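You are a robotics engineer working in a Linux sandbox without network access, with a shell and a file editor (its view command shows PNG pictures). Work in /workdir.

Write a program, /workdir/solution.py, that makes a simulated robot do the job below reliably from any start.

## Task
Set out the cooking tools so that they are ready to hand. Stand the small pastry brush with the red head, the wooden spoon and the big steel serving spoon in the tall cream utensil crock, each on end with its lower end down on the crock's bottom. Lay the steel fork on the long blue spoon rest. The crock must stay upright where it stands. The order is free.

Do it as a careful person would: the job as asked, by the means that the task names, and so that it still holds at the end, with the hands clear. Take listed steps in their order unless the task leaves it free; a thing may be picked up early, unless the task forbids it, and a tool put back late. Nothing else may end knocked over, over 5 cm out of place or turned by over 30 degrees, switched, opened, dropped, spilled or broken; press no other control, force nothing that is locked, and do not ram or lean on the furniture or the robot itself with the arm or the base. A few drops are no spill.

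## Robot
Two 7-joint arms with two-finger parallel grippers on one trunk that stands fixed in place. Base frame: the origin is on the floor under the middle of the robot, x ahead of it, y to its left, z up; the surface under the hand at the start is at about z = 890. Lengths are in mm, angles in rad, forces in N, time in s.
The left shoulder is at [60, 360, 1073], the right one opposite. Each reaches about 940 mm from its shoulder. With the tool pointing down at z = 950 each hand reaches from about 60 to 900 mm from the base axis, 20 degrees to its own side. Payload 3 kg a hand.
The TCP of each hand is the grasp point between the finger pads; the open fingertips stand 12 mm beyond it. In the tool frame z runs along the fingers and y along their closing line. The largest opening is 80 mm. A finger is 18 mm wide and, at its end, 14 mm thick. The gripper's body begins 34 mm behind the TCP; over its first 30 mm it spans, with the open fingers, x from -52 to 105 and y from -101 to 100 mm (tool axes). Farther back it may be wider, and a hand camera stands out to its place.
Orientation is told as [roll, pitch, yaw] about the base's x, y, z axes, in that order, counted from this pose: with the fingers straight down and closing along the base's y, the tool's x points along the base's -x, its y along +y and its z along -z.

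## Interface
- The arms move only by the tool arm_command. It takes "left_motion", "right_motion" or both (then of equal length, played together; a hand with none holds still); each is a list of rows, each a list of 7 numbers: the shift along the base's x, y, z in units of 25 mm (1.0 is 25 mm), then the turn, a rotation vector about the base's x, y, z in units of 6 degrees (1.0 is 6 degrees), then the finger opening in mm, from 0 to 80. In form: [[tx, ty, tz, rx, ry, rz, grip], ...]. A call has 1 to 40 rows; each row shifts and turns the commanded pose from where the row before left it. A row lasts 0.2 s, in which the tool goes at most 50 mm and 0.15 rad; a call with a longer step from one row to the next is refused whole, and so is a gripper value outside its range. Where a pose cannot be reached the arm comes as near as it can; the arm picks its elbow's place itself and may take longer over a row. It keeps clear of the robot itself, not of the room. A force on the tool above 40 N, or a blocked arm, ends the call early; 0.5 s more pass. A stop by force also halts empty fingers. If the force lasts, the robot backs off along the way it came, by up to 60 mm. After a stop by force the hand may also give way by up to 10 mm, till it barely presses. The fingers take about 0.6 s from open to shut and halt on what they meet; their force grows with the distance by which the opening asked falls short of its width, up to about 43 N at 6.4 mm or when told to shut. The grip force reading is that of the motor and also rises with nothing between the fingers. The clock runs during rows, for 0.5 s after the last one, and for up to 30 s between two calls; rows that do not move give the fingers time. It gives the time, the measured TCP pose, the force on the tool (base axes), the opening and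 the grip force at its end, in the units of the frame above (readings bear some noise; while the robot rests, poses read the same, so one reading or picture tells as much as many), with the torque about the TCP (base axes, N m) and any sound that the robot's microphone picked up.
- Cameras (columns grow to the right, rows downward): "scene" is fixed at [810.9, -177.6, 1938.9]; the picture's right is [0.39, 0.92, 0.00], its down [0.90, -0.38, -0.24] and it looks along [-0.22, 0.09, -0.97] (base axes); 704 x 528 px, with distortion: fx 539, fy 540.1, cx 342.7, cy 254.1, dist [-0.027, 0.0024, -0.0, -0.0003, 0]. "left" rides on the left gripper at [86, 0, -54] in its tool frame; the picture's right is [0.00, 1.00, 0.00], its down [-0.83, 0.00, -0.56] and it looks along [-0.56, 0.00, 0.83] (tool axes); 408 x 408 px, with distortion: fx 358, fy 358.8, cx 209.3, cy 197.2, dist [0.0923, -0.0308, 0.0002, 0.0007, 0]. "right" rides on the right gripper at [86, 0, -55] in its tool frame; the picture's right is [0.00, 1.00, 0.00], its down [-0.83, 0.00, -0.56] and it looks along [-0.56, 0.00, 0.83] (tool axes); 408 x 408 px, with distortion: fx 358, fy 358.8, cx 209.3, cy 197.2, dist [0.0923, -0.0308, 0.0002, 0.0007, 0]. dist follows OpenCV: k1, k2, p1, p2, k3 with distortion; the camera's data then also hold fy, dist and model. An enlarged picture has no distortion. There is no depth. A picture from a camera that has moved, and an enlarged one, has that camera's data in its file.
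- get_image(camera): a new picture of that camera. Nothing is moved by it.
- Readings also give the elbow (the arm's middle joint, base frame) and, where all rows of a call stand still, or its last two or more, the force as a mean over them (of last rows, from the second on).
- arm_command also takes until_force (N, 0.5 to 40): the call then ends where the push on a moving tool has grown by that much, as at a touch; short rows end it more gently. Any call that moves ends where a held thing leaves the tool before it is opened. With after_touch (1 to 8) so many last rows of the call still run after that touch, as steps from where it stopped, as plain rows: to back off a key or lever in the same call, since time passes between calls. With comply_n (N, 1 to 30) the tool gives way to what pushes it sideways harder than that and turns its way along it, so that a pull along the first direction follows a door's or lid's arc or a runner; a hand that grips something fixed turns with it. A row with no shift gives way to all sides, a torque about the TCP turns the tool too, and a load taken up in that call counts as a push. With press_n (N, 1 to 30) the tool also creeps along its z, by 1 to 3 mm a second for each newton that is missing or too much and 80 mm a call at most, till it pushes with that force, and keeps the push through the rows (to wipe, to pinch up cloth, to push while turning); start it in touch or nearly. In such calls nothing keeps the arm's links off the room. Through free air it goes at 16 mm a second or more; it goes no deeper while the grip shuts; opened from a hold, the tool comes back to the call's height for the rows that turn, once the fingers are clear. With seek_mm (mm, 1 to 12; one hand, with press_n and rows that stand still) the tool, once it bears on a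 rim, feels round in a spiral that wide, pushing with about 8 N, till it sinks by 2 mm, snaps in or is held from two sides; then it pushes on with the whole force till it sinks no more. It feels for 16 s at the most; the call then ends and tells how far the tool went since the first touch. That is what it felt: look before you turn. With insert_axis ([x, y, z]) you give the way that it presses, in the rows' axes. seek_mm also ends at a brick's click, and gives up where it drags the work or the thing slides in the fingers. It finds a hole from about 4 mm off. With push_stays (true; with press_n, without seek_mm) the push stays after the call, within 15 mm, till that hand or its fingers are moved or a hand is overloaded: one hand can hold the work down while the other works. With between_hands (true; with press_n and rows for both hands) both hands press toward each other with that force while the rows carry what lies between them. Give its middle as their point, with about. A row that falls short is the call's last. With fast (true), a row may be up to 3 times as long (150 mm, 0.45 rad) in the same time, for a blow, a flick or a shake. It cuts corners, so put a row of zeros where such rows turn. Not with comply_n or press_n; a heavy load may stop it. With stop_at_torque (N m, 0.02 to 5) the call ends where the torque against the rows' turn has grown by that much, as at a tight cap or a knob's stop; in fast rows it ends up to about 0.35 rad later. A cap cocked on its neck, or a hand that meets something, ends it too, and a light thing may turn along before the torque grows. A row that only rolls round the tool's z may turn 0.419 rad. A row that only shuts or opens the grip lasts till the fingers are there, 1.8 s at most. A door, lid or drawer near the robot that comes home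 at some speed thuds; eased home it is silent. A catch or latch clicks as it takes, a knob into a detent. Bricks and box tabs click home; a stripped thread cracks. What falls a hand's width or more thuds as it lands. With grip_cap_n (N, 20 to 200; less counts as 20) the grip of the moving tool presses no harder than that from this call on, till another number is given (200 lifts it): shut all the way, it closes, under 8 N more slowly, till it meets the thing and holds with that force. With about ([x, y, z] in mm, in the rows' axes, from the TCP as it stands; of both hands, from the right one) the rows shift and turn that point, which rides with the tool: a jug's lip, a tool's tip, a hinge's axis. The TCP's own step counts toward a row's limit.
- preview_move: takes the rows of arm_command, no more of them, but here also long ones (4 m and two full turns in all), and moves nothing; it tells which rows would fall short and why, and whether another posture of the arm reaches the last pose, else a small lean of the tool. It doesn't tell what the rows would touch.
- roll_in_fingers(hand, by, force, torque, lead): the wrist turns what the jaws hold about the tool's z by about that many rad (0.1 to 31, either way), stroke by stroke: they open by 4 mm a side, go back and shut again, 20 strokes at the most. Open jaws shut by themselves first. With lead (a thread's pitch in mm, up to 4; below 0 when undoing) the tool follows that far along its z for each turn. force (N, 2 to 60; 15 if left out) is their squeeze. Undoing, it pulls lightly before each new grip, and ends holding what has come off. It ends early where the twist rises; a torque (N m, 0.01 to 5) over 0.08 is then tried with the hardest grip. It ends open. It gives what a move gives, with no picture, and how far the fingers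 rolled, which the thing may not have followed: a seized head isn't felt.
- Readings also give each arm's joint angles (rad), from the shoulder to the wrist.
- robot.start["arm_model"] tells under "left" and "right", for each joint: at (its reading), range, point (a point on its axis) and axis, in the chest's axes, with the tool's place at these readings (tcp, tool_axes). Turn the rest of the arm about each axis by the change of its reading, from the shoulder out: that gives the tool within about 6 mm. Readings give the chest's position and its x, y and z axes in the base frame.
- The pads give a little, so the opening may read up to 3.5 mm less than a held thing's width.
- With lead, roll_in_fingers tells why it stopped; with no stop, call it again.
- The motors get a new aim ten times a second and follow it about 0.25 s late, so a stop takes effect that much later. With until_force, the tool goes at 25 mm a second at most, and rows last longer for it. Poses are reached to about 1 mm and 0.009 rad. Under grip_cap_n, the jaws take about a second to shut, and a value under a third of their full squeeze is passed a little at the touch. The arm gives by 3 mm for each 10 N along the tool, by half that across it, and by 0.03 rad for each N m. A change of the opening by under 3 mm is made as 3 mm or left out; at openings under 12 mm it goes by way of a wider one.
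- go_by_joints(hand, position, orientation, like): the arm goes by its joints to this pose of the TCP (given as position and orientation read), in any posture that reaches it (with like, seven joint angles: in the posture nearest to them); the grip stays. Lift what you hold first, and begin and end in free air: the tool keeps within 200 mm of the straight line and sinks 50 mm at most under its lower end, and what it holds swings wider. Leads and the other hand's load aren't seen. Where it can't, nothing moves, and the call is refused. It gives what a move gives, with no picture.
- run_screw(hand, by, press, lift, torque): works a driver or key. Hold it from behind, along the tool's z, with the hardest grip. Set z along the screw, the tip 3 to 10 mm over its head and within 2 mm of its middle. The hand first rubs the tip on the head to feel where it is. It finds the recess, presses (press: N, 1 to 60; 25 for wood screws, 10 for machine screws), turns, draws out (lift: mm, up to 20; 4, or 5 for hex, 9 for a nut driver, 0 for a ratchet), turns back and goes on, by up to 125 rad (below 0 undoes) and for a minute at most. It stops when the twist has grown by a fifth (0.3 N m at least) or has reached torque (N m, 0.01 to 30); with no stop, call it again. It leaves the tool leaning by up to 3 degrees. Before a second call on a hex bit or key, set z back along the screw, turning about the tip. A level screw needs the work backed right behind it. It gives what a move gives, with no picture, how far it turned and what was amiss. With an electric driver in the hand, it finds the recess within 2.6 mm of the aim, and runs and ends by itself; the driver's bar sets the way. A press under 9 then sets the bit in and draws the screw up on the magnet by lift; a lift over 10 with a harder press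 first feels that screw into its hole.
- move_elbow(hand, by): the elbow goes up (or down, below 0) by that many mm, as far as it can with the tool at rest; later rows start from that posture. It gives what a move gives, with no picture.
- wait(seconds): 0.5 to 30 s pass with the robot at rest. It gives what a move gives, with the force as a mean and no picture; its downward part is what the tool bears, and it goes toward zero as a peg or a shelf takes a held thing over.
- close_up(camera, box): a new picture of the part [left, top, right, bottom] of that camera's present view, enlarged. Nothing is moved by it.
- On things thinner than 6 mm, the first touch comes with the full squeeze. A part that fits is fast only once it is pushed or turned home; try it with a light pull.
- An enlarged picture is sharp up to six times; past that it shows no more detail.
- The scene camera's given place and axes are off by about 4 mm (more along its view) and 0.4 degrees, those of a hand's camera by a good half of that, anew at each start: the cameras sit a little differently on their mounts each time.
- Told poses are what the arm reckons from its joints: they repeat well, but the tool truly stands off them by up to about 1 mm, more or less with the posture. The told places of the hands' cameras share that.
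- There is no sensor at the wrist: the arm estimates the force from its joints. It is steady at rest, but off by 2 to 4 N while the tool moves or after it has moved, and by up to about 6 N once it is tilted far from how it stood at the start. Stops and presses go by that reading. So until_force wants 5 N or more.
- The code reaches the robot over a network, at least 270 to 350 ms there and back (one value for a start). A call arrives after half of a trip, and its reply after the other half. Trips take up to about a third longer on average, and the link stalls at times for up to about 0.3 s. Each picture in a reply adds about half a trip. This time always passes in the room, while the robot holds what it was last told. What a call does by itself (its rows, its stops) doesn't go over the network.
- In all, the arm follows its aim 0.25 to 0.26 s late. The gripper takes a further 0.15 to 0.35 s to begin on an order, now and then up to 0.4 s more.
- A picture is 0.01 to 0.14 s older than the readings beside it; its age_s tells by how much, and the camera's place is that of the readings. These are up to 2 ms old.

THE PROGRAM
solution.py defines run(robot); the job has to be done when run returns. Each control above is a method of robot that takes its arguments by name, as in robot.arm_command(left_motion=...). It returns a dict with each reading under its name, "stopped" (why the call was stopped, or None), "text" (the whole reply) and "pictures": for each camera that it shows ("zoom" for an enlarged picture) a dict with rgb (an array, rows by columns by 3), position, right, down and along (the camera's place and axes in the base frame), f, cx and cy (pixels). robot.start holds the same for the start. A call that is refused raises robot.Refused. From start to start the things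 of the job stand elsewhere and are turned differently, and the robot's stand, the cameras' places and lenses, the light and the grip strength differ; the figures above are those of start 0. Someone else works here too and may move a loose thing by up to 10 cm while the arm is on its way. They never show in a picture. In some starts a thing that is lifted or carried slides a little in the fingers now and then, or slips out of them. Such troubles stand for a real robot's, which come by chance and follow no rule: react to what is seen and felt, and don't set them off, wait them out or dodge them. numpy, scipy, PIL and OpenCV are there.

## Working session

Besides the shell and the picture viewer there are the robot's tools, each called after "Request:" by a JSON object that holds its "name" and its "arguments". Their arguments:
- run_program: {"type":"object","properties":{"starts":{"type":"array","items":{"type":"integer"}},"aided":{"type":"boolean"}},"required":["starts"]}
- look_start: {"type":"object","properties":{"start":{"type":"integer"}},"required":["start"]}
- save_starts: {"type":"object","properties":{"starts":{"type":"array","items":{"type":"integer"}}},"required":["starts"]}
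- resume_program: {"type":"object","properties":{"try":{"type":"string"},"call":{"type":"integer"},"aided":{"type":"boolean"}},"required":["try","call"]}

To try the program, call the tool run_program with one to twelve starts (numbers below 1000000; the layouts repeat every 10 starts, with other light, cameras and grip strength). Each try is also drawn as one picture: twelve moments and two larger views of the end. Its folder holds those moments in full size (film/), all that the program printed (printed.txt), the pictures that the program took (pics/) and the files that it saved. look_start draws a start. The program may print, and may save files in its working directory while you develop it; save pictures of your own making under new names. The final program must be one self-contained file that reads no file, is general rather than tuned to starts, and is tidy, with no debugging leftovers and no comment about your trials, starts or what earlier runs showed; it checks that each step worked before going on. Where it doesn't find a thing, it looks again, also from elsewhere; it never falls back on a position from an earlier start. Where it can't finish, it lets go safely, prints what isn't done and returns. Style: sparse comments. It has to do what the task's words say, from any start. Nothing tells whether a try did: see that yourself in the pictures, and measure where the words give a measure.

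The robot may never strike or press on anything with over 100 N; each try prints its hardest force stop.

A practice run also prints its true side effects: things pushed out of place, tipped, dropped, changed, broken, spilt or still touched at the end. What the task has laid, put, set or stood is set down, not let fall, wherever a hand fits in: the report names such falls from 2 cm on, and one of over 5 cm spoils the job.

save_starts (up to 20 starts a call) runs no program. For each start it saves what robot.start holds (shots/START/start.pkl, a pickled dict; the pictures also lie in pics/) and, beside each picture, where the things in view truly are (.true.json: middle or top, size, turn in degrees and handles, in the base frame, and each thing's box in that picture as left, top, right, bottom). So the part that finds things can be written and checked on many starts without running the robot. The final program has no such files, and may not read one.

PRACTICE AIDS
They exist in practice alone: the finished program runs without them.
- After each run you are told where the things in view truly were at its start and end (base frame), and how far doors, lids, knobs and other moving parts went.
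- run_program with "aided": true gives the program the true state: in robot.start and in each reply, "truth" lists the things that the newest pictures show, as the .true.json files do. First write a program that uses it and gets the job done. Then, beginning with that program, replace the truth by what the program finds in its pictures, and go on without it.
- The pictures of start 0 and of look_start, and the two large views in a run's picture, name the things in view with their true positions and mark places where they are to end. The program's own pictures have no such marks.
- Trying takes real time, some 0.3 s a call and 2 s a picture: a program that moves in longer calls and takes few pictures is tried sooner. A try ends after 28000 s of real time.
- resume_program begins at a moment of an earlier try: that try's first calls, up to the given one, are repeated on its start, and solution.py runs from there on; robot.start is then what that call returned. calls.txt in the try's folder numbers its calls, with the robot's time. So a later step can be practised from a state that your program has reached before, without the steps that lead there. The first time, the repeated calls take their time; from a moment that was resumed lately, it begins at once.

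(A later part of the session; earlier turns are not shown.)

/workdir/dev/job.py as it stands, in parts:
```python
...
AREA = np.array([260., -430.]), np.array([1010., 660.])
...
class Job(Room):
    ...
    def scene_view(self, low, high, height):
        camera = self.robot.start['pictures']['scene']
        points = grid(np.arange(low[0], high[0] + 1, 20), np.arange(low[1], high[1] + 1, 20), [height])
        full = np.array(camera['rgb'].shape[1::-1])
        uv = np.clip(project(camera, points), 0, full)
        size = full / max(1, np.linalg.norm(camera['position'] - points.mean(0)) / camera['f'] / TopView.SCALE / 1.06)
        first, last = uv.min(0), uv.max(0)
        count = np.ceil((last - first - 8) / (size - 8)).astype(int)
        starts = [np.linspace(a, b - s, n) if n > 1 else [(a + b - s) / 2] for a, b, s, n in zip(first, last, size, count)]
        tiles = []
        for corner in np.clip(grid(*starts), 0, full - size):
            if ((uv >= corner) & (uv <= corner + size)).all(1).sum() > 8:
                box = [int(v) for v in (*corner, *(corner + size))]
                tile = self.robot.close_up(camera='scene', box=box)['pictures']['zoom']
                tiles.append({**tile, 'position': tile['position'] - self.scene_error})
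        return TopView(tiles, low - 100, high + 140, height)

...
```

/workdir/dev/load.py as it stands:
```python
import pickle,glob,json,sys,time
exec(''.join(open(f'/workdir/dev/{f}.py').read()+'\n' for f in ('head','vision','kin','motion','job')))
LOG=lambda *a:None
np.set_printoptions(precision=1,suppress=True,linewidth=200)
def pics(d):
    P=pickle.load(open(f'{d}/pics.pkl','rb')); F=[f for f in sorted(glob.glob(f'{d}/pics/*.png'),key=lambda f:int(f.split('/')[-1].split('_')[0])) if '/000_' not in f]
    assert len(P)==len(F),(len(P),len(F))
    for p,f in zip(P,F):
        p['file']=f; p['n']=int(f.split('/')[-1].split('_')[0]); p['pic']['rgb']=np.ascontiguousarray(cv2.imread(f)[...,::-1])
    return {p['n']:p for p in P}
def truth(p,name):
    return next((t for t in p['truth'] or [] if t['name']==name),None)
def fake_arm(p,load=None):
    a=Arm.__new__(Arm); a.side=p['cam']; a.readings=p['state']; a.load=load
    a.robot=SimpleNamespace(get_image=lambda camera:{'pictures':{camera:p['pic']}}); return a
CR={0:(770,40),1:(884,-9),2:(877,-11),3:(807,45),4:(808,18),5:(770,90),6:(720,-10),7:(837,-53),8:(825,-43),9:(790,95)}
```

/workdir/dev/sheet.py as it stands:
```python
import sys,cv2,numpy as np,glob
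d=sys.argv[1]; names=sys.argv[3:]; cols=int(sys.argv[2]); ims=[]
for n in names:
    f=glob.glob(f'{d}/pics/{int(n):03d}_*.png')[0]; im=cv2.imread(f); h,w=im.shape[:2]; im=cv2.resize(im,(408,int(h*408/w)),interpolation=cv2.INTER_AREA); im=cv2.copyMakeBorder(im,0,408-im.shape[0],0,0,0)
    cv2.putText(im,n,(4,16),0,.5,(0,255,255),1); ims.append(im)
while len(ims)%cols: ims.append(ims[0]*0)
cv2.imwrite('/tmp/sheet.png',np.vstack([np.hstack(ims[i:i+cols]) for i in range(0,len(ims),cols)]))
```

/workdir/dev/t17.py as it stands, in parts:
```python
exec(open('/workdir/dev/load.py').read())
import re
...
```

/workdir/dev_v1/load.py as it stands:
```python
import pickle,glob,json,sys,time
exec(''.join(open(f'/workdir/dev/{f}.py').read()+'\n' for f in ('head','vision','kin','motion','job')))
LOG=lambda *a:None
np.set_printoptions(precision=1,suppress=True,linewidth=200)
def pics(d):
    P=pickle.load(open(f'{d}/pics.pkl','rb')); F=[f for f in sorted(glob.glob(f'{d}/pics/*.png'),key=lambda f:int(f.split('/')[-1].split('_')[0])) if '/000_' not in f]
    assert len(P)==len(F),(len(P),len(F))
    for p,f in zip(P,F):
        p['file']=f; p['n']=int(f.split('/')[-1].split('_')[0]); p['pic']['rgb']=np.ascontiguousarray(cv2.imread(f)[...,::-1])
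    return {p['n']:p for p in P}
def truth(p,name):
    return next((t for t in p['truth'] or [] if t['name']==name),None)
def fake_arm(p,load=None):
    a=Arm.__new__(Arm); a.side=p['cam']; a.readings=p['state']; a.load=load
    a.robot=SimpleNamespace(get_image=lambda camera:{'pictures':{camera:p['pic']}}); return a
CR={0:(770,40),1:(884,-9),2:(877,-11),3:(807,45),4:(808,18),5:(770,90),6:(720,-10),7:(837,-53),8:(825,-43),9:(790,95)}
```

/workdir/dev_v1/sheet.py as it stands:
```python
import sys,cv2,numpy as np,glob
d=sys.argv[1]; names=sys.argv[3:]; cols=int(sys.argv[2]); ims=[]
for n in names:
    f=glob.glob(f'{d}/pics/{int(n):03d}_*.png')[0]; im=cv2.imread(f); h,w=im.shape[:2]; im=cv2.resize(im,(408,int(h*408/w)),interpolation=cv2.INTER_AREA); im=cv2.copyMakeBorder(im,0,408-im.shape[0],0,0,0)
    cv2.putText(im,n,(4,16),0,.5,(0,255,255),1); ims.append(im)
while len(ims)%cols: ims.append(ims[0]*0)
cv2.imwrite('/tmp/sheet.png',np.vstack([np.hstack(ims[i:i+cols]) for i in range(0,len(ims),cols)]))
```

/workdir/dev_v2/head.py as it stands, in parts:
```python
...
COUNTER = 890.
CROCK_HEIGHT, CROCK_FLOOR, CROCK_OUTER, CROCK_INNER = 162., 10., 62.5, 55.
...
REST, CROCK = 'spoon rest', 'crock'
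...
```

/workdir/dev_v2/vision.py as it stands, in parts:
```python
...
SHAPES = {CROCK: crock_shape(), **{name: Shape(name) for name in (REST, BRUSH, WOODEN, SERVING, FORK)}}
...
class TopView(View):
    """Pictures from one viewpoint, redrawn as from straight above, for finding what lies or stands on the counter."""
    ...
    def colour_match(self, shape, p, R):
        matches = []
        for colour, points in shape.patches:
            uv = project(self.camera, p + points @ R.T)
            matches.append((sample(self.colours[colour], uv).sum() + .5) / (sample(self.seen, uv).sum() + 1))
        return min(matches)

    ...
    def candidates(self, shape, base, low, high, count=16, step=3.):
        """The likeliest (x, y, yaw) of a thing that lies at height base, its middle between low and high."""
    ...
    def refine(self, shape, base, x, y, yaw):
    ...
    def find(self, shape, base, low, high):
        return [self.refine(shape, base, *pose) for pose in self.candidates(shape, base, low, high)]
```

Request:
{"name": "run_program", "arguments": {"starts": [20,21,22,23,24,25,26,27,28,29,33,39], "aided": true}}

```text
start 20: the program ran to its end; ended at 267 s after 141 calls; force stops 0; side effects: none; picture: runs/009_start20/film.png
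truly, at the start (base frame, mm): pastry brush middle [568.0, 36.0, 896.0], turned -179.0 degrees; crock top [770.0, 40.0, 900.0], turned -90.0 degrees; wooden spoon middle [624.0, -176.0, 898.0], turned 93.0 degrees; serving spoon middle [499.0, 346.0, 901.0], turned 90.0 degrees; fork middle [465.0, -124.0, 901.0], turned -140.0 degrees; spoon rest middle [821.0, -148.0, 904.0], turned -123.0 degrees; utensil crock middle [770.0, 40.0, 970.0], turned -90.0 degrees; courgette slice middle [782.0, 263.0, 906.0], turned -90.0 degrees; courgette slice middle [775.0, 275.0, 902.0], turned -90.0 degrees; courgette slice middle [789.0, 250.0, 906.0], turned -90.0 degrees; courgette slice middle [795.0, 237.0, 906.0], turned -90.0 degrees; courgette slice middle [776.0, 344.0, 906.0], turned -90.0 degrees; courgette slice middle [772.0, 358.0, 905.0], turned -90.0 degrees; plastic board middle [800.0, 290.0, 895.0], turned -88.0 degrees; courgette slice middle [768.0, 371.0, 905.0], turned -90.0 degrees; courgette slice middle [765.0, 385.0, 902.0], turned -90.0 degrees
truly, at the end (base frame, mm): pastry brush middle [777.0, 39.0, 989.0], turned 0.0 degrees; crock top [770.0, 40.0, 900.0], turned -90.0 degrees; wooden spoon middle [797.0, 65.0, 1023.0], turned -2.0 degrees; serving spoon middle [789.0, 12.0, 1015.0], turned -7.0 degrees; fork middle [817.0, -151.0, 911.0], turned -122.0 degrees; spoon rest middle [821.0, -148.0, 904.0], turned -123.0 degrees
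truly, parts that move: kitchen scale tare button slides from 0 (shut) to 2 (open) mm: -0 at the start, -0 to -0 on the way, -0 at the end
serving spoon - it has been moved

start 21: the program ran to its end; ended at 133 s after 74 calls; force stops 0; side effects: none; picture: runs/009_start21/film.png
truly, at the start (base frame, mm): pastry brush middle [420.0, 253.0, 896.0], turned 102.0 degrees; wooden spoon middle [487.0, 25.0, 898.0], turned -179.0 degrees; serving spoon middle [576.0, 225.0, 901.0], turned -82.0 degrees; fork middle [474.0, -183.0, 901.0], turned -135.0 degrees; spoon rest middle [677.0, -114.0, 904.0], turned -142.0 degrees; courgette slice middle [782.0, 262.0, 906.0], turned -90.0 degrees; courgette slice middle [775.0, 275.0, 902.0], turned -90.0 degrees; courgette slice middle [789.0, 250.0, 906.0], turned -90.0 degrees; courgette slice middle [776.0, 344.0, 906.0], turned -90.0 degrees; courgette slice middle [795.0, 237.0, 906.0], turned -90.0 degrees; courgette slice middle [772.0, 357.0, 905.0], turned -90.0 degrees; courgette slice middle [769.0, 371.0, 905.0], turned -90.0 degrees; courgette slice middle [765.0, 385.0, 902.0], turned -90.0 degrees; plastic board middle [800.0, 290.0, 895.0], turned -88.0 degrees; courgette slice middle [841.0, 307.0, 906.0], turned -89.0 degrees; courgette slice middle [842.0, 321.0, 906.0], turned -90.0 degrees
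truly, at the end (base frame, mm): pastry brush middle [420.0, 253.0, 896.0], turned 102.0 degrees; wooden spoon middle [487.0, 25.0, 898.0], turned -179.0 degrees; serving spoon middle [576.0, 225.0, 901.0], turned -82.0 degrees; fork middle [675.0, -114.0, 911.0], turned -143.0 degrees; spoon rest middle [677.0, -114.0, 904.0], turned -142.0 degrees
truly, parts that move: kitchen scale tare button slides from 0 (shut) to 2 (open) mm: -0 at the start, -0 to -0 on the way, -0 at the end; top drawer unit drawer slides from 0 (shut) to 475 (open) mm: 0 at the start, 0 to 0 on the way, 0 at the end; crockery cupboard door turns from 0 (shut) to 100 (open) degrees: 0 at the start, 0 to 0 on the way, 0 at the end
crock - the crock is nowhere to be seen
Not done: pastry brush, wooden spoon, serving spoon

start 22: the program ran to its end; ended at 249 s after 134 calls; force stops 0; side effects: none; picture: runs/009_start22/film.png
truly, at the start (base frame, mm): pastry brush middle [572.0, 224.0, 896.0], turned -97.0 degrees; crock top [878.0, -9.0, 900.0], turned 97.0 degrees; wooden spoon middle [550.0, -50.0, 898.0], turned 0.0 degrees; serving spoon middle [436.0, 125.0, 901.0], turned 89.0 degrees; fork middle [429.0, -209.0, 901.0], turned -120.0 degrees; spoon rest middle [664.0, -200.0, 904.0], turned -88.0 degrees; courgette slice middle [782.0, 262.0, 906.0], turned -90.0 degrees; courgette slice middle [775.0, 275.0, 902.0], turned -90.0 degrees; courgette slice middle [789.0, 250.0, 906.0], turned -90.0 degrees; courgette slice middle [795.0, 237.0, 906.0], turned -90.0 degrees; courgette slice middle [776.0, 344.0, 906.0], turned -90.0 degrees; courgette slice middle [772.0, 357.0, 905.0], turned -90.0 degrees; courgette slice middle [769.0, 371.0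, 905.0], turned -90.0 degrees; plastic board middle [800.0, 290.0, 895.0], turned -88.0 degrees; courgette slice middle [765.0, 385.0, 902.0], turned -90.0 degrees; utensil crock middle [878.0, -9.0, 970.0], turned 97.0 degrees
truly, at the end (base frame, mm): pastry brush middle [894.0, -12.0, 993.0], turned -15.0 degrees; wooden spoon middle [905.0, 5.0, 1018.0], turned 6.0 degrees; serving spoon middle [888.0, -32.0, 1022.0], turned -4.0 degrees; fork middle [662.0, -204.0, 911.0], turned -87.0 degrees; spoon rest middle [664.0, -200.0, 904.0], turned -88.0 degrees
truly, parts that move: kitchen scale tare button slides from 0 (shut) to 2 (open) mm: -0 at the start, -0 to -0 on the way, -0 at the end
wooden spoon - it has been moved

start 23: the program ran to its end; ended at 257 s after 131 calls; force stops 0; side effects: none; picture: runs/009_start23/film.png
truly, at the start (base frame, mm): pastry brush middle [572.0, 33.0, 896.0], turned -7.0 degrees; crock top [807.0, 45.0, 900.0], turned -81.0 degrees; wooden spoon middle [550.0, -50.0, 898.0], turned 0.0 degrees; serving spoon middle [521.0, 291.0, 901.0], turned 46.0 degrees; fork middle [604.0, -224.0, 901.0], turned 161.0 degrees; spoon rest middle [777.0, -146.0, 904.0], turned -81.0 degrees; courgette slice middle [782.0, 262.0, 906.0], turned -90.0 degrees; courgette slice middle [775.0, 275.0, 902.0], turned -90.0 degrees; courgette slice middle [789.0, 250.0, 906.0], turned -90.0 degrees; courgette slice middle [795.0, 237.0, 906.0], turned -90.0 degrees; courgette slice middle [776.0, 344.0, 906.0], turned -90.0 degrees; courgette slice middle [772.0, 357.0, 905.0], turned -90.0 degrees; courgette slice middle [769.0, 371.0, 905.0], turned -90.0 degrees; utensil crock middle [807.0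, 45.0, 970.0], turned -81.0 degrees; plastic board middle [800.0, 290.0, 895.0], turned -88.0 degrees; courgette slice middle [765.0, 385.0, 902.0], turned -90.0 degrees
truly, at the end (base frame, mm): pastry brush middle [824.0, 42.0, 992.0], turned 179.0 degrees; wooden spoon middle [833.0, 66.0, 1021.0], turned 0.0 degrees; serving spoon middle [830.0, 20.0, 1011.0], turned -15.0 degrees; fork middle [775.0, -145.0, 911.0], turned -80.0 degrees; spoon rest middle [777.0, -146.0, 904.0], turned -81.0 degrees
truly, parts that move: kitchen scale tare button slides from 0 (shut) to 2 (open) mm: -0 at the start, -0 to -0 on the way, -0 at the end
fork - it has been moved

start 24: the program ran to its end; ended at 248 s after 127 calls; force stops 0; side effects: none; picture: runs/009_start24/film.png
truly, at the start (base frame, mm): pastry brush middle [414.0, 158.0, 896.0], turned -139.0 degrees; crock top [808.0, 18.0, 900.0], turned 30.0 degrees; wooden spoon middle [567.0, -42.0, 898.0], turned 178.0 degrees; serving spoon middle [384.0, 393.0, 901.0], turned 109.0 degrees; fork middle [510.0, -184.0, 901.0], turned 177.0 degrees; spoon rest middle [758.0, -165.0, 904.0], turned -159.0 degrees; courgette slice middle [732.0, 312.0, 906.0], turned -90.0 degrees; courgette slice middle [725.0, 325.0, 902.0], turned -90.0 degrees; courgette slice middle [739.0, 300.0, 906.0], turned -90.0 degrees; courgette slice middle [746.0, 287.0, 906.0], turned -90.0 degrees; courgette slice middle [726.0, 394.0, 906.0], turned -90.0 degrees; courgette slice middle [722.0, 407.0, 905.0], turned -90.0 degrees; plastic board middle [750.0, 340.0, 895.0], turned -88.0 degrees; courgette slice middle [719.0, 421.0, 905.0], turned -90.0 degrees; courgette slice middle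 [715.0, 435.0, 902.0], turned -90.0 degrees; courgette slice middle [791.0, 357.0, 906.0], turned -89.0 degrees
truly, at the end (base frame, mm): pastry brush middle [816.0, 15.0, 989.0], turned 0.0 degrees; wooden spoon middle [834.0, 41.0, 1021.0], turned 1.0 degrees; serving spoon middle [829.0, -13.0, 1015.0], turned -7.0 degrees; fork middle [760.0, -163.0, 911.0], turned -160.0 degrees; spoon rest middle [758.0, -165.0, 904.0], turned -159.0 degrees; courgette slice middle [672.0, 671.0, 932.0], turned 167.0 degrees
truly, parts that move: kitchen scale tare button slides from 0 (shut) to 2 (open) mm: -0 at the start, -0 to -0 on the way, -0 at the end

start 25: the program ran to its end; ended at 354 s after 197 calls; force stops 0; side effects: none; picture: runs/009_start25/film.png
truly, at the start (base frame, mm): pastry brush middle [477.0, 249.0, 896.0], turned -164.0 degrees; crock top [770.0, 90.0, 900.0], turned -90.0 degrees; wooden spoon middle [550.0, 0.0, 898.0], turned 0.0 degrees; serving spoon middle [546.0, 437.0, 901.0], turned 122.0 degrees; fork middle [435.0, -134.0, 901.0], turned -115.0 degrees; spoon rest middle [850.0, -71.0, 904.0], turned -4.0 degrees; courgette slice middle [769.0, 421.0, 905.0], turned -90.0 degrees; courgette slice middle [765.0, 435.0, 902.0], turned -90.0 degrees; courgette slice middle [772.0, 407.0, 905.0], turned -90.0 degrees; courgette slice middle [776.0, 394.0, 906.0], turned -90.0 degrees; courgette slice middle [775.0, 325.0, 902.0], turned -90.0 degrees; courgette slice middle [782.0, 312.0, 906.0], turned -90.0 degrees; courgette slice middle [789.0, 300.0, 906.0], turned -90.0 degrees; courgette slice middle [758.0, 568.0, 920.0], turned -38.0 degrees; plastic board middle [800.0, 340.0, 895.0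], turned -88.0 degrees; courgette slice middle [771.0, 562.0, 926.0], turned -33.0 degrees
truly, at the end (base frame, mm): pastry brush middle [787.0, 93.0, 993.0], turned 3.0 degrees; wooden spoon middle [795.0, 120.0, 1023.0], turned 3.0 degrees; serving spoon middle [791.0, 63.0, 1013.0], turned -9.0 degrees; fork middle [845.0, -76.0, 910.0], turned -6.0 degrees; spoon rest middle [850.0, -72.0, 904.0], turned -4.0 degrees
truly, parts that move: kitchen scale tare button slides from 0 (shut) to 2 (open) mm: -0 at the start, -0 to -0 on the way, -0 at the end
fork - it slipped out of the fingers
fork - it slipped out of the fingers
pastry brush - it slipped out of the fingers

start 26: the program ran to its end; ended at 374 s after 201 calls; force stops 0; side effects: none; picture: runs/009_start26/film.png
truly, at the start (base frame, mm): pastry brush middle [501.0, 78.0, 896.0], turned 18.0 degrees; crock top [720.0, -10.0, 900.0], turned -90.0 degrees; wooden spoon middle [500.0, -100.0, 898.0], turned 0.0 degrees; serving spoon middle [493.0, 248.0, 901.0], turned -25.0 degrees; fork middle [524.0, -259.0, 901.0], turned 164.0 degrees; spoon rest middle [800.0, -170.0, 904.0], turned -159.0 degrees; utensil crock middle [720.0, -10.0, 970.0], turned -90.0 degrees; courgette slice middle [732.0, 213.0, 906.0], turned -90.0 degrees; courgette slice middle [739.0, 200.0, 906.0], turned -90.0 degrees; courgette slice middle [725.0, 225.0, 902.0], turned -90.0 degrees; courgette slice middle [745.0, 187.0, 906.0], turned -90.0 degrees; courgette slice middle [726.0, 294.0, 906.0], turned -90.0 degrees; plastic board middle [750.0, 240.0, 895.0], turned -88.0 degrees; courgette slice middle [722.0, 308.0, 905.0], turned -90.0 degrees; courgette slice middle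 [718.0, 321.0, 905.0], turned -90.0 degrees; courgette slice middle [715.0, 335.0, 902.0], turned -90.0 degrees
truly, at the end (base frame, mm): pastry brush middle [744.0, -9.0, 996.0], turned -180.0 degrees; wooden spoon middle [747.0, 8.0, 1020.0], turned -1.0 degrees; serving spoon middle [744.0, -33.0, 1010.0], turned -15.0 degrees; fork middle [801.0, -167.0, 911.0], turned -160.0 degrees; spoon rest middle [800.0, -170.0, 904.0], turned -159.0 degrees; whisk middle [470.0, 900.0, 917.0], turned 0.0 degrees; courgette slice middle [672.0, 571.0, 932.0], turned 167.0 degrees
truly, parts that move: kitchen scale tare button slides from 0 (shut) to 2 (open) mm: -0 at the start, -0 to -0 on the way, -0 at the end
pastry brush - it slipped out of the fingers
pastry brush - it slipped out of the fingers
wooden spoon - it slipped out of the fingers

start 27: the program ran to its end; ended at 232 s after 123 calls; force stops 0; side effects: none; picture: runs/009_start27/film.png
truly, at the start (base frame, mm): pastry brush middle [383.0, 73.0, 896.0], turned 108.0 degrees; crock top [837.0, -53.0, 900.0], turned 179.0 degrees; wooden spoon middle [569.0, -82.0, 898.0], turned 90.0 degrees; serving spoon middle [390.0, 355.0, 901.0], turned 69.0 degrees; fork middle [426.0, -194.0, 901.0], turned 26.0 degrees; spoon rest middle [769.0, -203.0, 904.0], turned -173.0 degrees; courgette slice middle [732.0, 263.0, 906.0], turned -90.0 degrees; courgette slice middle [725.0, 275.0, 902.0], turned -90.0 degrees; courgette slice middle [739.0, 250.0, 906.0], turned -90.0 degrees; courgette slice middle [745.0, 237.0, 906.0], turned -90.0 degrees; courgette slice middle [726.0, 344.0, 906.0], turned -90.0 degrees; courgette slice middle [722.0, 358.0, 905.0], turned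 -90.0 degrees; plastic board middle [750.0, 290.0, 895.0], turned -88.0 degrees; courgette slice middle [718.0, 371.0, 905.0], turned -90.0 degrees; courgette slice middle [715.0, 385.0, 902.0], turned -90.0 degrees; courgette slice middle [791.0, 307.0, 906.0], turned -89.0 degrees
truly, at the end (base frame, mm): pastry brush middle [852.0, -51.0, 992.0], turned -2.0 degrees; wooden spoon middle [863.0, -26.0, 1023.0], turned -1.0 degrees; serving spoon middle [856.0, -78.0, 1010.0], turned -27.0 degrees; fork middle [773.0, -201.0, 911.0], turned -173.0 degrees; spoon rest middle [769.0, -203.0, 904.0], turned -173.0 degrees; courgette slice middle [672.0, 621.0, 932.0], turned 167.0 degrees
truly, parts that move: kitchen scale tare button slides from 0 (shut) to 2 (open) mm: -0 at the start, -0 to -0 on the way, -0 at the end
crock - the crock is not where it was

start 28: the program ran to its end; ended at 271 s after 138 calls; force stops 0; side effects: none; picture: runs/009_start28/film.png
truly, at the start (base frame, mm): pastry brush middle [501.0, 84.0, 896.0], turned -103.0 degrees; crock top [825.0, -43.0, 900.0], turned 123.0 degrees; wooden spoon middle [550.0, -100.0, 898.0], turned 0.0 degrees; serving spoon middle [501.0, 282.0, 901.0], turned 16.0 degrees; fork middle [501.0, -274.0, 901.0], turned 20.0 degrees; spoon rest middle [813.0, -244.0, 904.0], turned 87.0 degrees; courgette slice middle [782.0, 212.0, 906.0], turned -90.0 degrees; courgette slice middle [775.0, 225.0, 902.0], turned -90.0 degrees; courgette slice middle [789.0, 200.0, 906.0], turned -90.0 degrees; courgette slice middle [795.0, 187.0, 906.0], turned -90.0 degrees; courgette slice middle [776.0, 294.0, 906.0], turned -90.0 degrees; courgette slice middle [772.0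, 307.0, 905.0], turned -90.0 degrees; plastic board middle [800.0, 240.0, 895.0], turned -88.0 degrees; courgette slice middle [769.0, 321.0, 905.0], turned -90.0 degrees; courgette slice middle [765.0, 335.0, 902.0], turned -90.0 degrees; utensil crock middle [825.0, -43.0, 970.0], turned 123.0 degrees
truly, at the end (base frame, mm): pastry brush middle [839.0, -47.0, 992.0], turned -16.0 degrees; wooden spoon middle [850.0, -28.0, 1019.0], turned 8.0 degrees; serving spoon middle [837.0, -77.0, 1017.0], turned -18.0 degrees; fork middle [815.0, -240.0, 911.0], turned 82.0 degrees; spoon rest middle [813.0, -244.0, 904.0], turned 87.0 degrees
truly, parts that move: kitchen scale tare button slides from 0 (shut) to 2 (open) mm: -0 at the start, -0 to -0 on the way, -0 at the end
fork - it has been moved

start 29: the program ran to its end; ended at 267 s after 135 calls; force stops 0; side effects: none; picture: runs/009_start29/film.png
truly, at the start (base frame, mm): pastry brush middle [633.0, 155.0, 896.0], turned -77.0 degrees; crock top [790.0, 95.0, 900.0], turned -14.0 degrees; wooden spoon middle [610.0, -106.0, 898.0], turned -5.0 degrees; serving spoon middle [480.0, 219.0, 901.0], turned -121.0 degrees; fork middle [544.0, -185.0, 901.0], turned 172.0 degrees; spoon rest middle [877.0, -58.0, 904.0], turned -5.0 degrees; utensil crock middle [790.0, 95.0, 970.0], turned -14.0 degrees; courgette slice middle [775.0, 325.0, 902.0], turned -90.0 degrees; courgette slice middle [782.0, 312.0, 906.0], turned -90.0 degrees; courgette slice middle [789.0, 300.0, 906.0], turned -90.0 degrees; courgette slice middle [796.0, 287.0, 906.0], turned -90.0 degrees; courgette slice middle [776.0, 394.0, 906.0], turned -90.0 degrees; courgette slice middle [772.0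, 407.0, 905.0], turned -90.0 degrees; courgette slice middle [769.0, 421.0, 905.0], turned -90.0 degrees; courgette slice middle [765.0, 435.0, 902.0], turned -90.0 degrees; plastic board middle [800.0, 340.0, 895.0], turned -88.0 degrees
truly, at the end (base frame, mm): pastry brush middle [809.0, 95.0, 993.0], turned -178.0 degrees; wooden spoon middle [811.0, 114.0, 1017.0], turned 27.0 degrees; serving spoon middle [818.0, 66.0, 1014.0], turned -4.0 degrees; fork middle [875.0, -59.0, 913.0], turned 3.0 degrees; spoon rest middle [877.0, -58.0, 904.0], turned -5.0 degrees
truly, parts that move: kitchen scale tare button slides from 0 (shut) to 2 (open) mm: -0 at the start, -0 to -0 on the way, -0 at the end
fork - it has been moved

start 33: the program ran to its end; ended at 295 s after 154 calls; force stops 0; side effects: none; picture: runs/009_start33/film.png
truly, at the start (base frame, mm): pastry brush middle [572.0, 33.0, 896.0], turned -7.0 degrees; crock top [807.0, 45.0, 900.0], turned -81.0 degrees; wooden spoon middle [550.0, -50.0, 898.0], turned 0.0 degrees; serving spoon middle [521.0, 291.0, 901.0], turned 46.0 degrees; fork middle [604.0, -224.0, 901.0], turned 161.0 degrees; spoon rest middle [777.0, -146.0, 904.0], turned -81.0 degrees; courgette slice middle [775.0, 275.0, 902.0], turned -90.0 degrees; courgette slice middle [782.0, 262.0, 906.0], turned -90.0 degrees; courgette slice middle [789.0, 250.0, 906.0], turned -90.0 degrees; courgette slice middle [776.0, 344.0, 906.0], turned -90.0 degrees; courgette slice middle [772.0, 357.0, 905.0], turned -90.0 degrees; courgette slice middle [769.0, 371.0, 905.0], turned -90.0 degrees; courgette slice middle [795.0, 237.0, 906.0], turned -90.0 degrees; courgette slice middle [765.0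, 385.0, 902.0], turned -90.0 degrees; plastic board middle [800.0, 290.0, 895.0], turned -88.0 degrees; courgette slice middle [841.0, 307.0, 906.0], turned -89.0 degrees
truly, at the end (base frame, mm): pastry brush middle [832.0, 43.0, 996.0], turned -177.0 degrees; crock top [807.0, 45.0, 900.0], turned -81.0 degrees; wooden spoon middle [834.0, 65.0, 1021.0], turned -4.0 degrees; serving spoon middle [831.0, 25.0, 1009.0], turned -21.0 degrees; fork middle [773.0, -147.0, 911.0], turned -80.0 degrees; spoon rest middle [777.0, -146.0, 904.0], turned -81.0 degrees
truly, parts that move: kitchen scale tare button slides from 0 (shut) to 2 (open) mm: -0 at the start, -0 to -0 on the way, -0 at the end
fork - it has been moved
serving spoon - it slipped out of the fingers

start 39: the program ran to its end; ended at 387 s after 200 calls; force stops 0; side effects: none; picture: runs/009_start39/film.png
truly, at the start (base frame, mm): pastry brush middle [633.0, 155.0, 896.0], turned -77.0 degrees; crock top [790.0, 95.0, 900.0], turned -14.0 degrees; wooden spoon middle [610.0, -106.0, 898.0], turned -5.0 degrees; serving spoon middle [480.0, 219.0, 901.0], turned -121.0 degrees; fork middle [544.0, -185.0, 901.0], turned 172.0 degrees; spoon rest middle [877.0, -58.0, 904.0], turned -5.0 degrees; courgette slice middle [782.0, 312.0, 906.0], turned -90.0 degrees; courgette slice middle [789.0, 300.0, 906.0], turned -90.0 degrees; courgette slice middle [775.0, 325.0, 902.0], turned -90.0 degrees; courgette slice middle [796.0, 287.0, 906.0], turned -90.0 degrees; utensil crock middle [790.0, 95.0, 970.0], turned -14.0 degrees; courgette slice middle [776.0, 394.0, 906.0], turned -90.0 degrees; plastic board middle [800.0, 340.0, 895.0], turned -88.0 degrees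; courgette slice middle [772.0, 407.0, 905.0], turned -90.0 degrees; courgette slice middle [769.0, 421.0, 905.0], turned -90.0 degrees; courgette slice middle [765.0, 435.0, 902.0], turned -90.0 degrees
truly, at the end (base frame, mm): pastry brush middle [810.0, 94.0, 994.0], turned -175.0 degrees; wooden spoon middle [810.0, 115.0, 1018.0], turned 26.0 degrees; serving spoon middle [819.0, 68.0, 1013.0], turned -6.0 degrees; fork middle [872.0, -60.0, 913.0], turned 3.0 degrees; spoon rest middle [877.0, -58.0, 904.0], turned -5.0 degrees
truly, parts that move: kitchen scale tare button slides from 0 (shut) to 2 (open) mm: -0 at the start, -0 to -0 on the way, -0 at the end
fork - it slipped out of the fingers
serving spoon - it slipped out of the fingers
serving spoon - it slipped out of the fingers
```

```bash
cd /workdir; python3 dev/scores.py runs/009_start* | grep -v -E 'width|shift'; grep -E '^## (survey|sight) crock|get_image' runs/009_start21/log.txt | head -14 | cut -c1-80; ls runs/009_start21/pics/*.png | sed 's/.*\///' | head -40 | tr '\n' ' '; echo; ls runs/009_start27/pics/*.png | sed 's/.*\///' | head -30 | tr '\n' ' '
```

```text
above      crock    n= 37 low [0.5, 0.6, 0.61, 0.63] med 0.7 high [0.81, 0.82, 0.83]
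laid       fork     n= 12 low [0.53, 0.65, 0.67, 0.75] med 1.11 high [1.6, 1.77, 1.83]
near       fork     n= 19 low [0.05, 0.06, 0.16, 0.27] med 0.69 high [0.74, 0.75, 0.78]
near       pastry b n= 14 low [0.76, 0.76, 0.8, 0.83] med 0.86 high [0.93, 0.93, 0.94]
near       serving  n= 15 low [0.05, 0.61, 0.63, 0.67] med 0.73 high [0.75, 0.8, 0.81]
near       spoon re n= 12 low [0.68, 0.79, 0.81, 0.91] med 0.92 high [0.94, 0.95, 0.96]
near       wooden s n= 13 low [0.29, 0.9, 0.9, 0.91] med 0.92 high [0.93, 0.93, 0.93]
nearmargin fork     n= 19 low [-0.12, -0.07, -0.06, -0.03] med 0.07 high [0.1, 0.12, 0.13]
nearmargin pastry b n= 14 low [0.07, 0.07, 0.07, 0.08] med 0.2 high [0.28, 0.3, 0.3]
nearmargin serving  n= 15 low [-0.15, 0.01, 0.03, 0.03] med 0.07 high [0.08, 0.09, 0.09]
nearmargin spoon re n= 12 low [0.68, 0.79, 0.81, 0.91] med 0.92 high [0.94, 0.95, 0.96]
nearmargin wooden s n= 13 low [-0.06, 0.15, 0.17, 0.17] med 0.17 high [0.18, 0.18, 0.2]
pivot      pastry b n= 11 low [-4.0, -2.0, -2.0, -2.0] med 0.0 high [4.0, 4.0, 4.0]
pivot      serving  n= 11 low [-4.0, 4.0, 6.0, 6.0] med 6.0 high [10.0, 10.0, 14.0]
pivot      wooden s n= 11 low [-4.0, -2.0, -2.0, 0.0] med 0.0 high [2.0, 2.0, 2.0]
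sight      crock    n= 41 low [0.43, 0.46, 0.51, 0.52] med 0.61 high [0.73, 0.75, 0.8]
sight      fork     n= 31 low [0.66, 0.72, 0.72, 0.73] med 0.8 high [0.9, 0.91, 0.93]
sight      pastry b n= 14 low [0.85, 0.85, 0.85, 0.86] med 0.87 high [0.89, 0.91, 0.91]
sight      serving  n= 15 low [0.65, 0.67, 0.67, 0.71] med 0.73 high [0.78, 0.79, 0.79]
sight      spoon re n= 24 low [0.58, 0.65, 0.69, 0.69] med 0.8 high [0.9, 0.91, 0.92]
sight      wooden s n= 13 low [0.87, 0.88, 0.89, 0.9] med 0.9 high [0.91, 0.91, 0.91]
standing   pastry b n= 33 low [0.5, 0.62, 0.65, 0.66] med 0.71 high [0.8, 0.8, 0.8]
standing   serving  n= 11 low [0.36, 0.45, 0.47, 0.49] med 0.49 high [0.54, 0.54, 0.63]
standing   wooden s n= 22 low [0.66, 0.71, 0.71, 0.72] med 0.76 high [0.81, 0.83, 0.83]
stood      pastry b n= 11 low [-0.05, 1.74, 3.14, 3.42] med 4.02 high [6.04, 6.12, 7.22]
stood      serving  n= 11 low [-5.89, -4.46, -3.69, -3.4] med -1.79 high [1.14, 4.45, 6.58]
stood      wooden s n= 11 low [-3.64, -1.14, -0.87, -0.17] med 1.23 high [3.13, 3.56, 7.13]
survey     crock    n= 37 low [0.53, 0.59, 0.62, 0.62] med 0.77 high [0.87, 0.87, 0.87]
survey     fork     n= 19 low [0.68, 0.69, 0.71, 0.71] med 0.77 high [0.82, 0.85, 0.85]
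survey     pastry b n= 24 low [0.85, 0.86, 0.86, 0.87] med 0.89 high [0.91, 0.91, 0.91]
survey     serving  n= 30 low [0.7, 0.73, 0.73, 0.75] med 0.81 high [0.84, 0.84, 0.84]
survey     spoon re n= 41 low [0.68, 0.73, 0.81, 0.82] med 0.91 high [0.96, 0.96, 0.96]
survey     wooden s n= 26 low [0.91, 0.91, 0.91, 0.91] med 0.92 high [0.93, 0.93, 0.93]
## survey crock None
10 get_image left
13 get_image right
16 get_image left
## sight crock None
18 get_image left
## sight crock None
22 get_image right
## sight crock None
25 get_image left
## sight crock None
28 get_image right
## sight crock None
31 get_image left
000_left.png 000_right.png 000_scene.png 004_zoom.png 005_zoom.png 006_zoom.png 007_zoom.png 008_zoom.png 009_zoom.png 012_left.png 015_right.png 020_left.png 022_left.png 028_right.png 032_left.png 036_right.png 040_left.png 042_left.png 045_left.png 049_right.png 055_left.png 059_left.png 064_left.png 069_left.png 078_left.png 082_zoom.png 083_zoom.png 084_zoom.png 085_zoom.png 086_zoom.png 087_zoom.png 088_zoom.png 090_zoom.png 091_zoom.png 092_zoom.png 093_zoom.png 094_zoom.png 
000_left.png 000_right.png 000_scene.png 004_zoom.png 005_zoom.png 006_zoom.png 007_zoom.png 008_zoom.png 009_zoom.png 012_left.png 016_right.png 020_right.png 022_right.png 024_right.png 027_right.png 031_right.png 036_right.png 043_right.png 053_right.png 056_right.png 060_right.png 065_right.png 067_zoom.png 071_right.png 075_zoom.png 083_right.png 085_right.png 089_right.png 094_right.png 096_zoom.png 
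```

View /workdir/runs/009_start21/pics/000_scene.png

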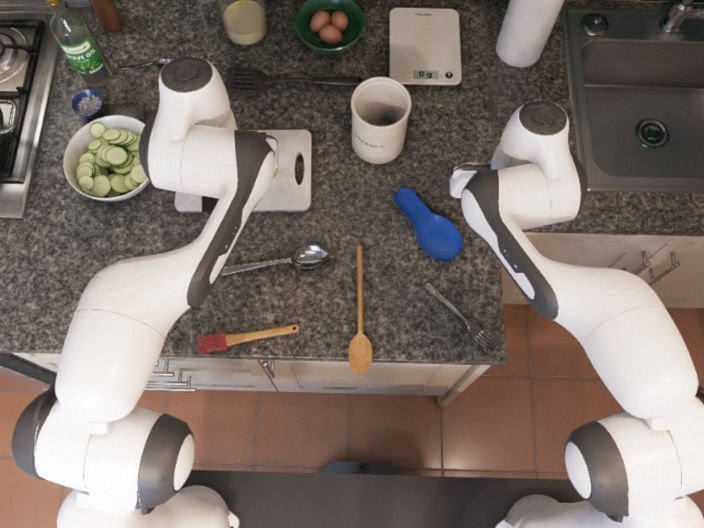

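```bash
cd /workdir && cat > dev/t18.py <<'E'
exec(open('/workdir/dev/load.py').read())
def show(view,c,name):
    shape=SHAPES[CROCK]; lo,hi=c[:2]-120,c[:2]+120
    cands=view.candidates(shape,COUNTER,lo,hi)
    t=view.refine(shape,COUNTER,c[0],c[1],0)
    print(name,'at truth',t.p-c,'fit %.2f score %.2f colour %.2f'%(t.fit,t.score,view.colour_match(shape,t.p,np.eye(3))),'cands',[np.round(np.array(k[:2])-c[:2]).tolist() for k in cands[:5]])
for d,tiles,hands in (('runs/009_start21',range(4,10),(20,22,28,32,36,40,42,45)),('runs/009_start27',range(4,10),(20,22))):
    P=pics(d); c=np.array([*CR[int(d[-1])],890.])
    print(P[4]['pic']['position'],P[4]['pic']['along'])
    v=TopView([P[n]['pic'] for n in tiles],AREA[0]-100,AREA[1]+140,COUNTER+8); show(v,c,'scene')
    print([ (np.round(t.p-c)[:2].tolist(),round(t.score,2)) for t in v.find(SHAPES[CROCK],COUNTER,*AREA)])
    for n in hands:
        v=TopView([P[n]['pic']],c-260,c+260,COUNTER+CROCK_HEIGHT); show(v,c,n)
E
python3 dev/t18.py; python3 dev/sheet.py runs/009_start21 4 7 8 40 42; cp /tmp/sheet.png /tmp/a.png; python3 dev/sheet.py runs/009_start27 4 7 8 20 22; python3 -c "
import cv2,numpy as np; cv2.imwrite('/tmp/sheet.png',np.vstack([cv2.imread('/tmp/a.png'),cv2.imread('/tmp/sheet.png')]))"
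```

```text
[ 114.8   45.5 2226.3] [ 0.3  0.  -0.9]
scene at truth [ 3.8 -5.1  0. ] fit 0.52 score 0.52 colour 0.95 cands [[3.0, -6.0], [-48.0, 0.0], [-75.0, -3.0], [-21.0, -6.0], [-99.0, -57.0]]
[([-172.0, 543.0], np.float64(0.25)), ([-152.0, 502.0], np.float64(0.22)), ([-101.0, 533.0], np.float64(0.26)), ([-171.0, 520.0], np.float64(0.17)), ([-115.0, 502.0], np.float64(0.18))]
20 at truth [-5.1 -5.1  0. ] fit 0.00 score 0.00 colour 0.50 cands [[-120.0, -24.0], [-120.0, -48.0], [-120.0, -72.0], [-120.0, -96.0], [-120.0, -120.0]]
22 at truth [1.  0.1 0. ] fit 0.83 score 0.20 colour 0.50 cands [[-114.0, 9.0], [-90.0, 15.0], [-90.0, 51.0], [-114.0, -15.0], [-117.0, 33.0]]
28 at truth [-5.1 -5.1  0. ] fit 0.00 score 0.00 colour 0.50 cands [[-120.0, -24.0], [-120.0, -48.0], [-120.0, -72.0], [-120.0, -96.0], [-120.0, -120.0]]
32 at truth [-5.1 -5.1  0. ] fit 0.00 score 0.00 colour 0.50 cands [[-120.0, -24.0], [-120.0, -48.0], [-120.0, -72.0], [-120.0, -96.0], [-120.0, -120.0]]
36 at truth [-4.4  2.9  0. ] fit 0.07 score 0.01 colour 0.50 cands [[-120.0, -114.0], [-96.0, -120.0], [-66.0, -120.0], [-96.0, -96.0], [-120.0, -90.0]]
40 at truth [3.6 5.1 0. ] fit 0.05 score 0.01 colour 0.50 cands [[-120.0, 117.0], [-96.0, 111.0], [-63.0, 102.0], [-114.0, 81.0], [-60.0, 63.0]]
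42 at truth [-5.1 -5.1  0. ] fit 0.00 score 0.00 colour 0.50 cands [[-120.0, -24.0], [-120.0, -48.0], [-120.0, -72.0], [-120.0, -96.0], [-120.0, -120.0]]
45 at truth [-5.1 -5.1  0. ] fit 0.00 score 0.00 colour 0.50 cands [[-120.0, -24.0], [-120.0, -48.0], [-120.0, -72.0], [-120.0, -96.0], [-120.0, -120.0]]
[ 858.4  120.2 1991.7] [-0.4 -0.1 -0.9]
scene at truth [0.  0.7 0. ] fit 0.80 score 0.80 colour 0.97 cands [[0.0, 0.0], [-6.0, 24.0], [-99.0, -93.0], [-117.0, -15.0], [18.0, 24.0]]
[([0.0, 1.0], np.float64(0.8)), ([-59.0, 553.0], np.float64(0.26)), ([-91.0, 557.0], np.float64(0.24)), ([-48.0, 583.0], np.float64(0.22)), ([-45.0, 308.0], np.float64(0.23))]
20 at truth [3.6 1.  0. ] fit 0.70 score 0.70 colour 0.97 cands [[12.0, 3.0], [-12.0, -6.0], [111.0, 72.0], [-75.0, -6.0], [54.0, -69.0]]
22 at truth [3.7 0.6 0. ] fit 0.61 score 0.61 colour 0.97 cands [[18.0, 6.0], [-6.0, -3.0], [0.0, -69.0], [114.0, -102.0], [99.0, 6.0]]
```

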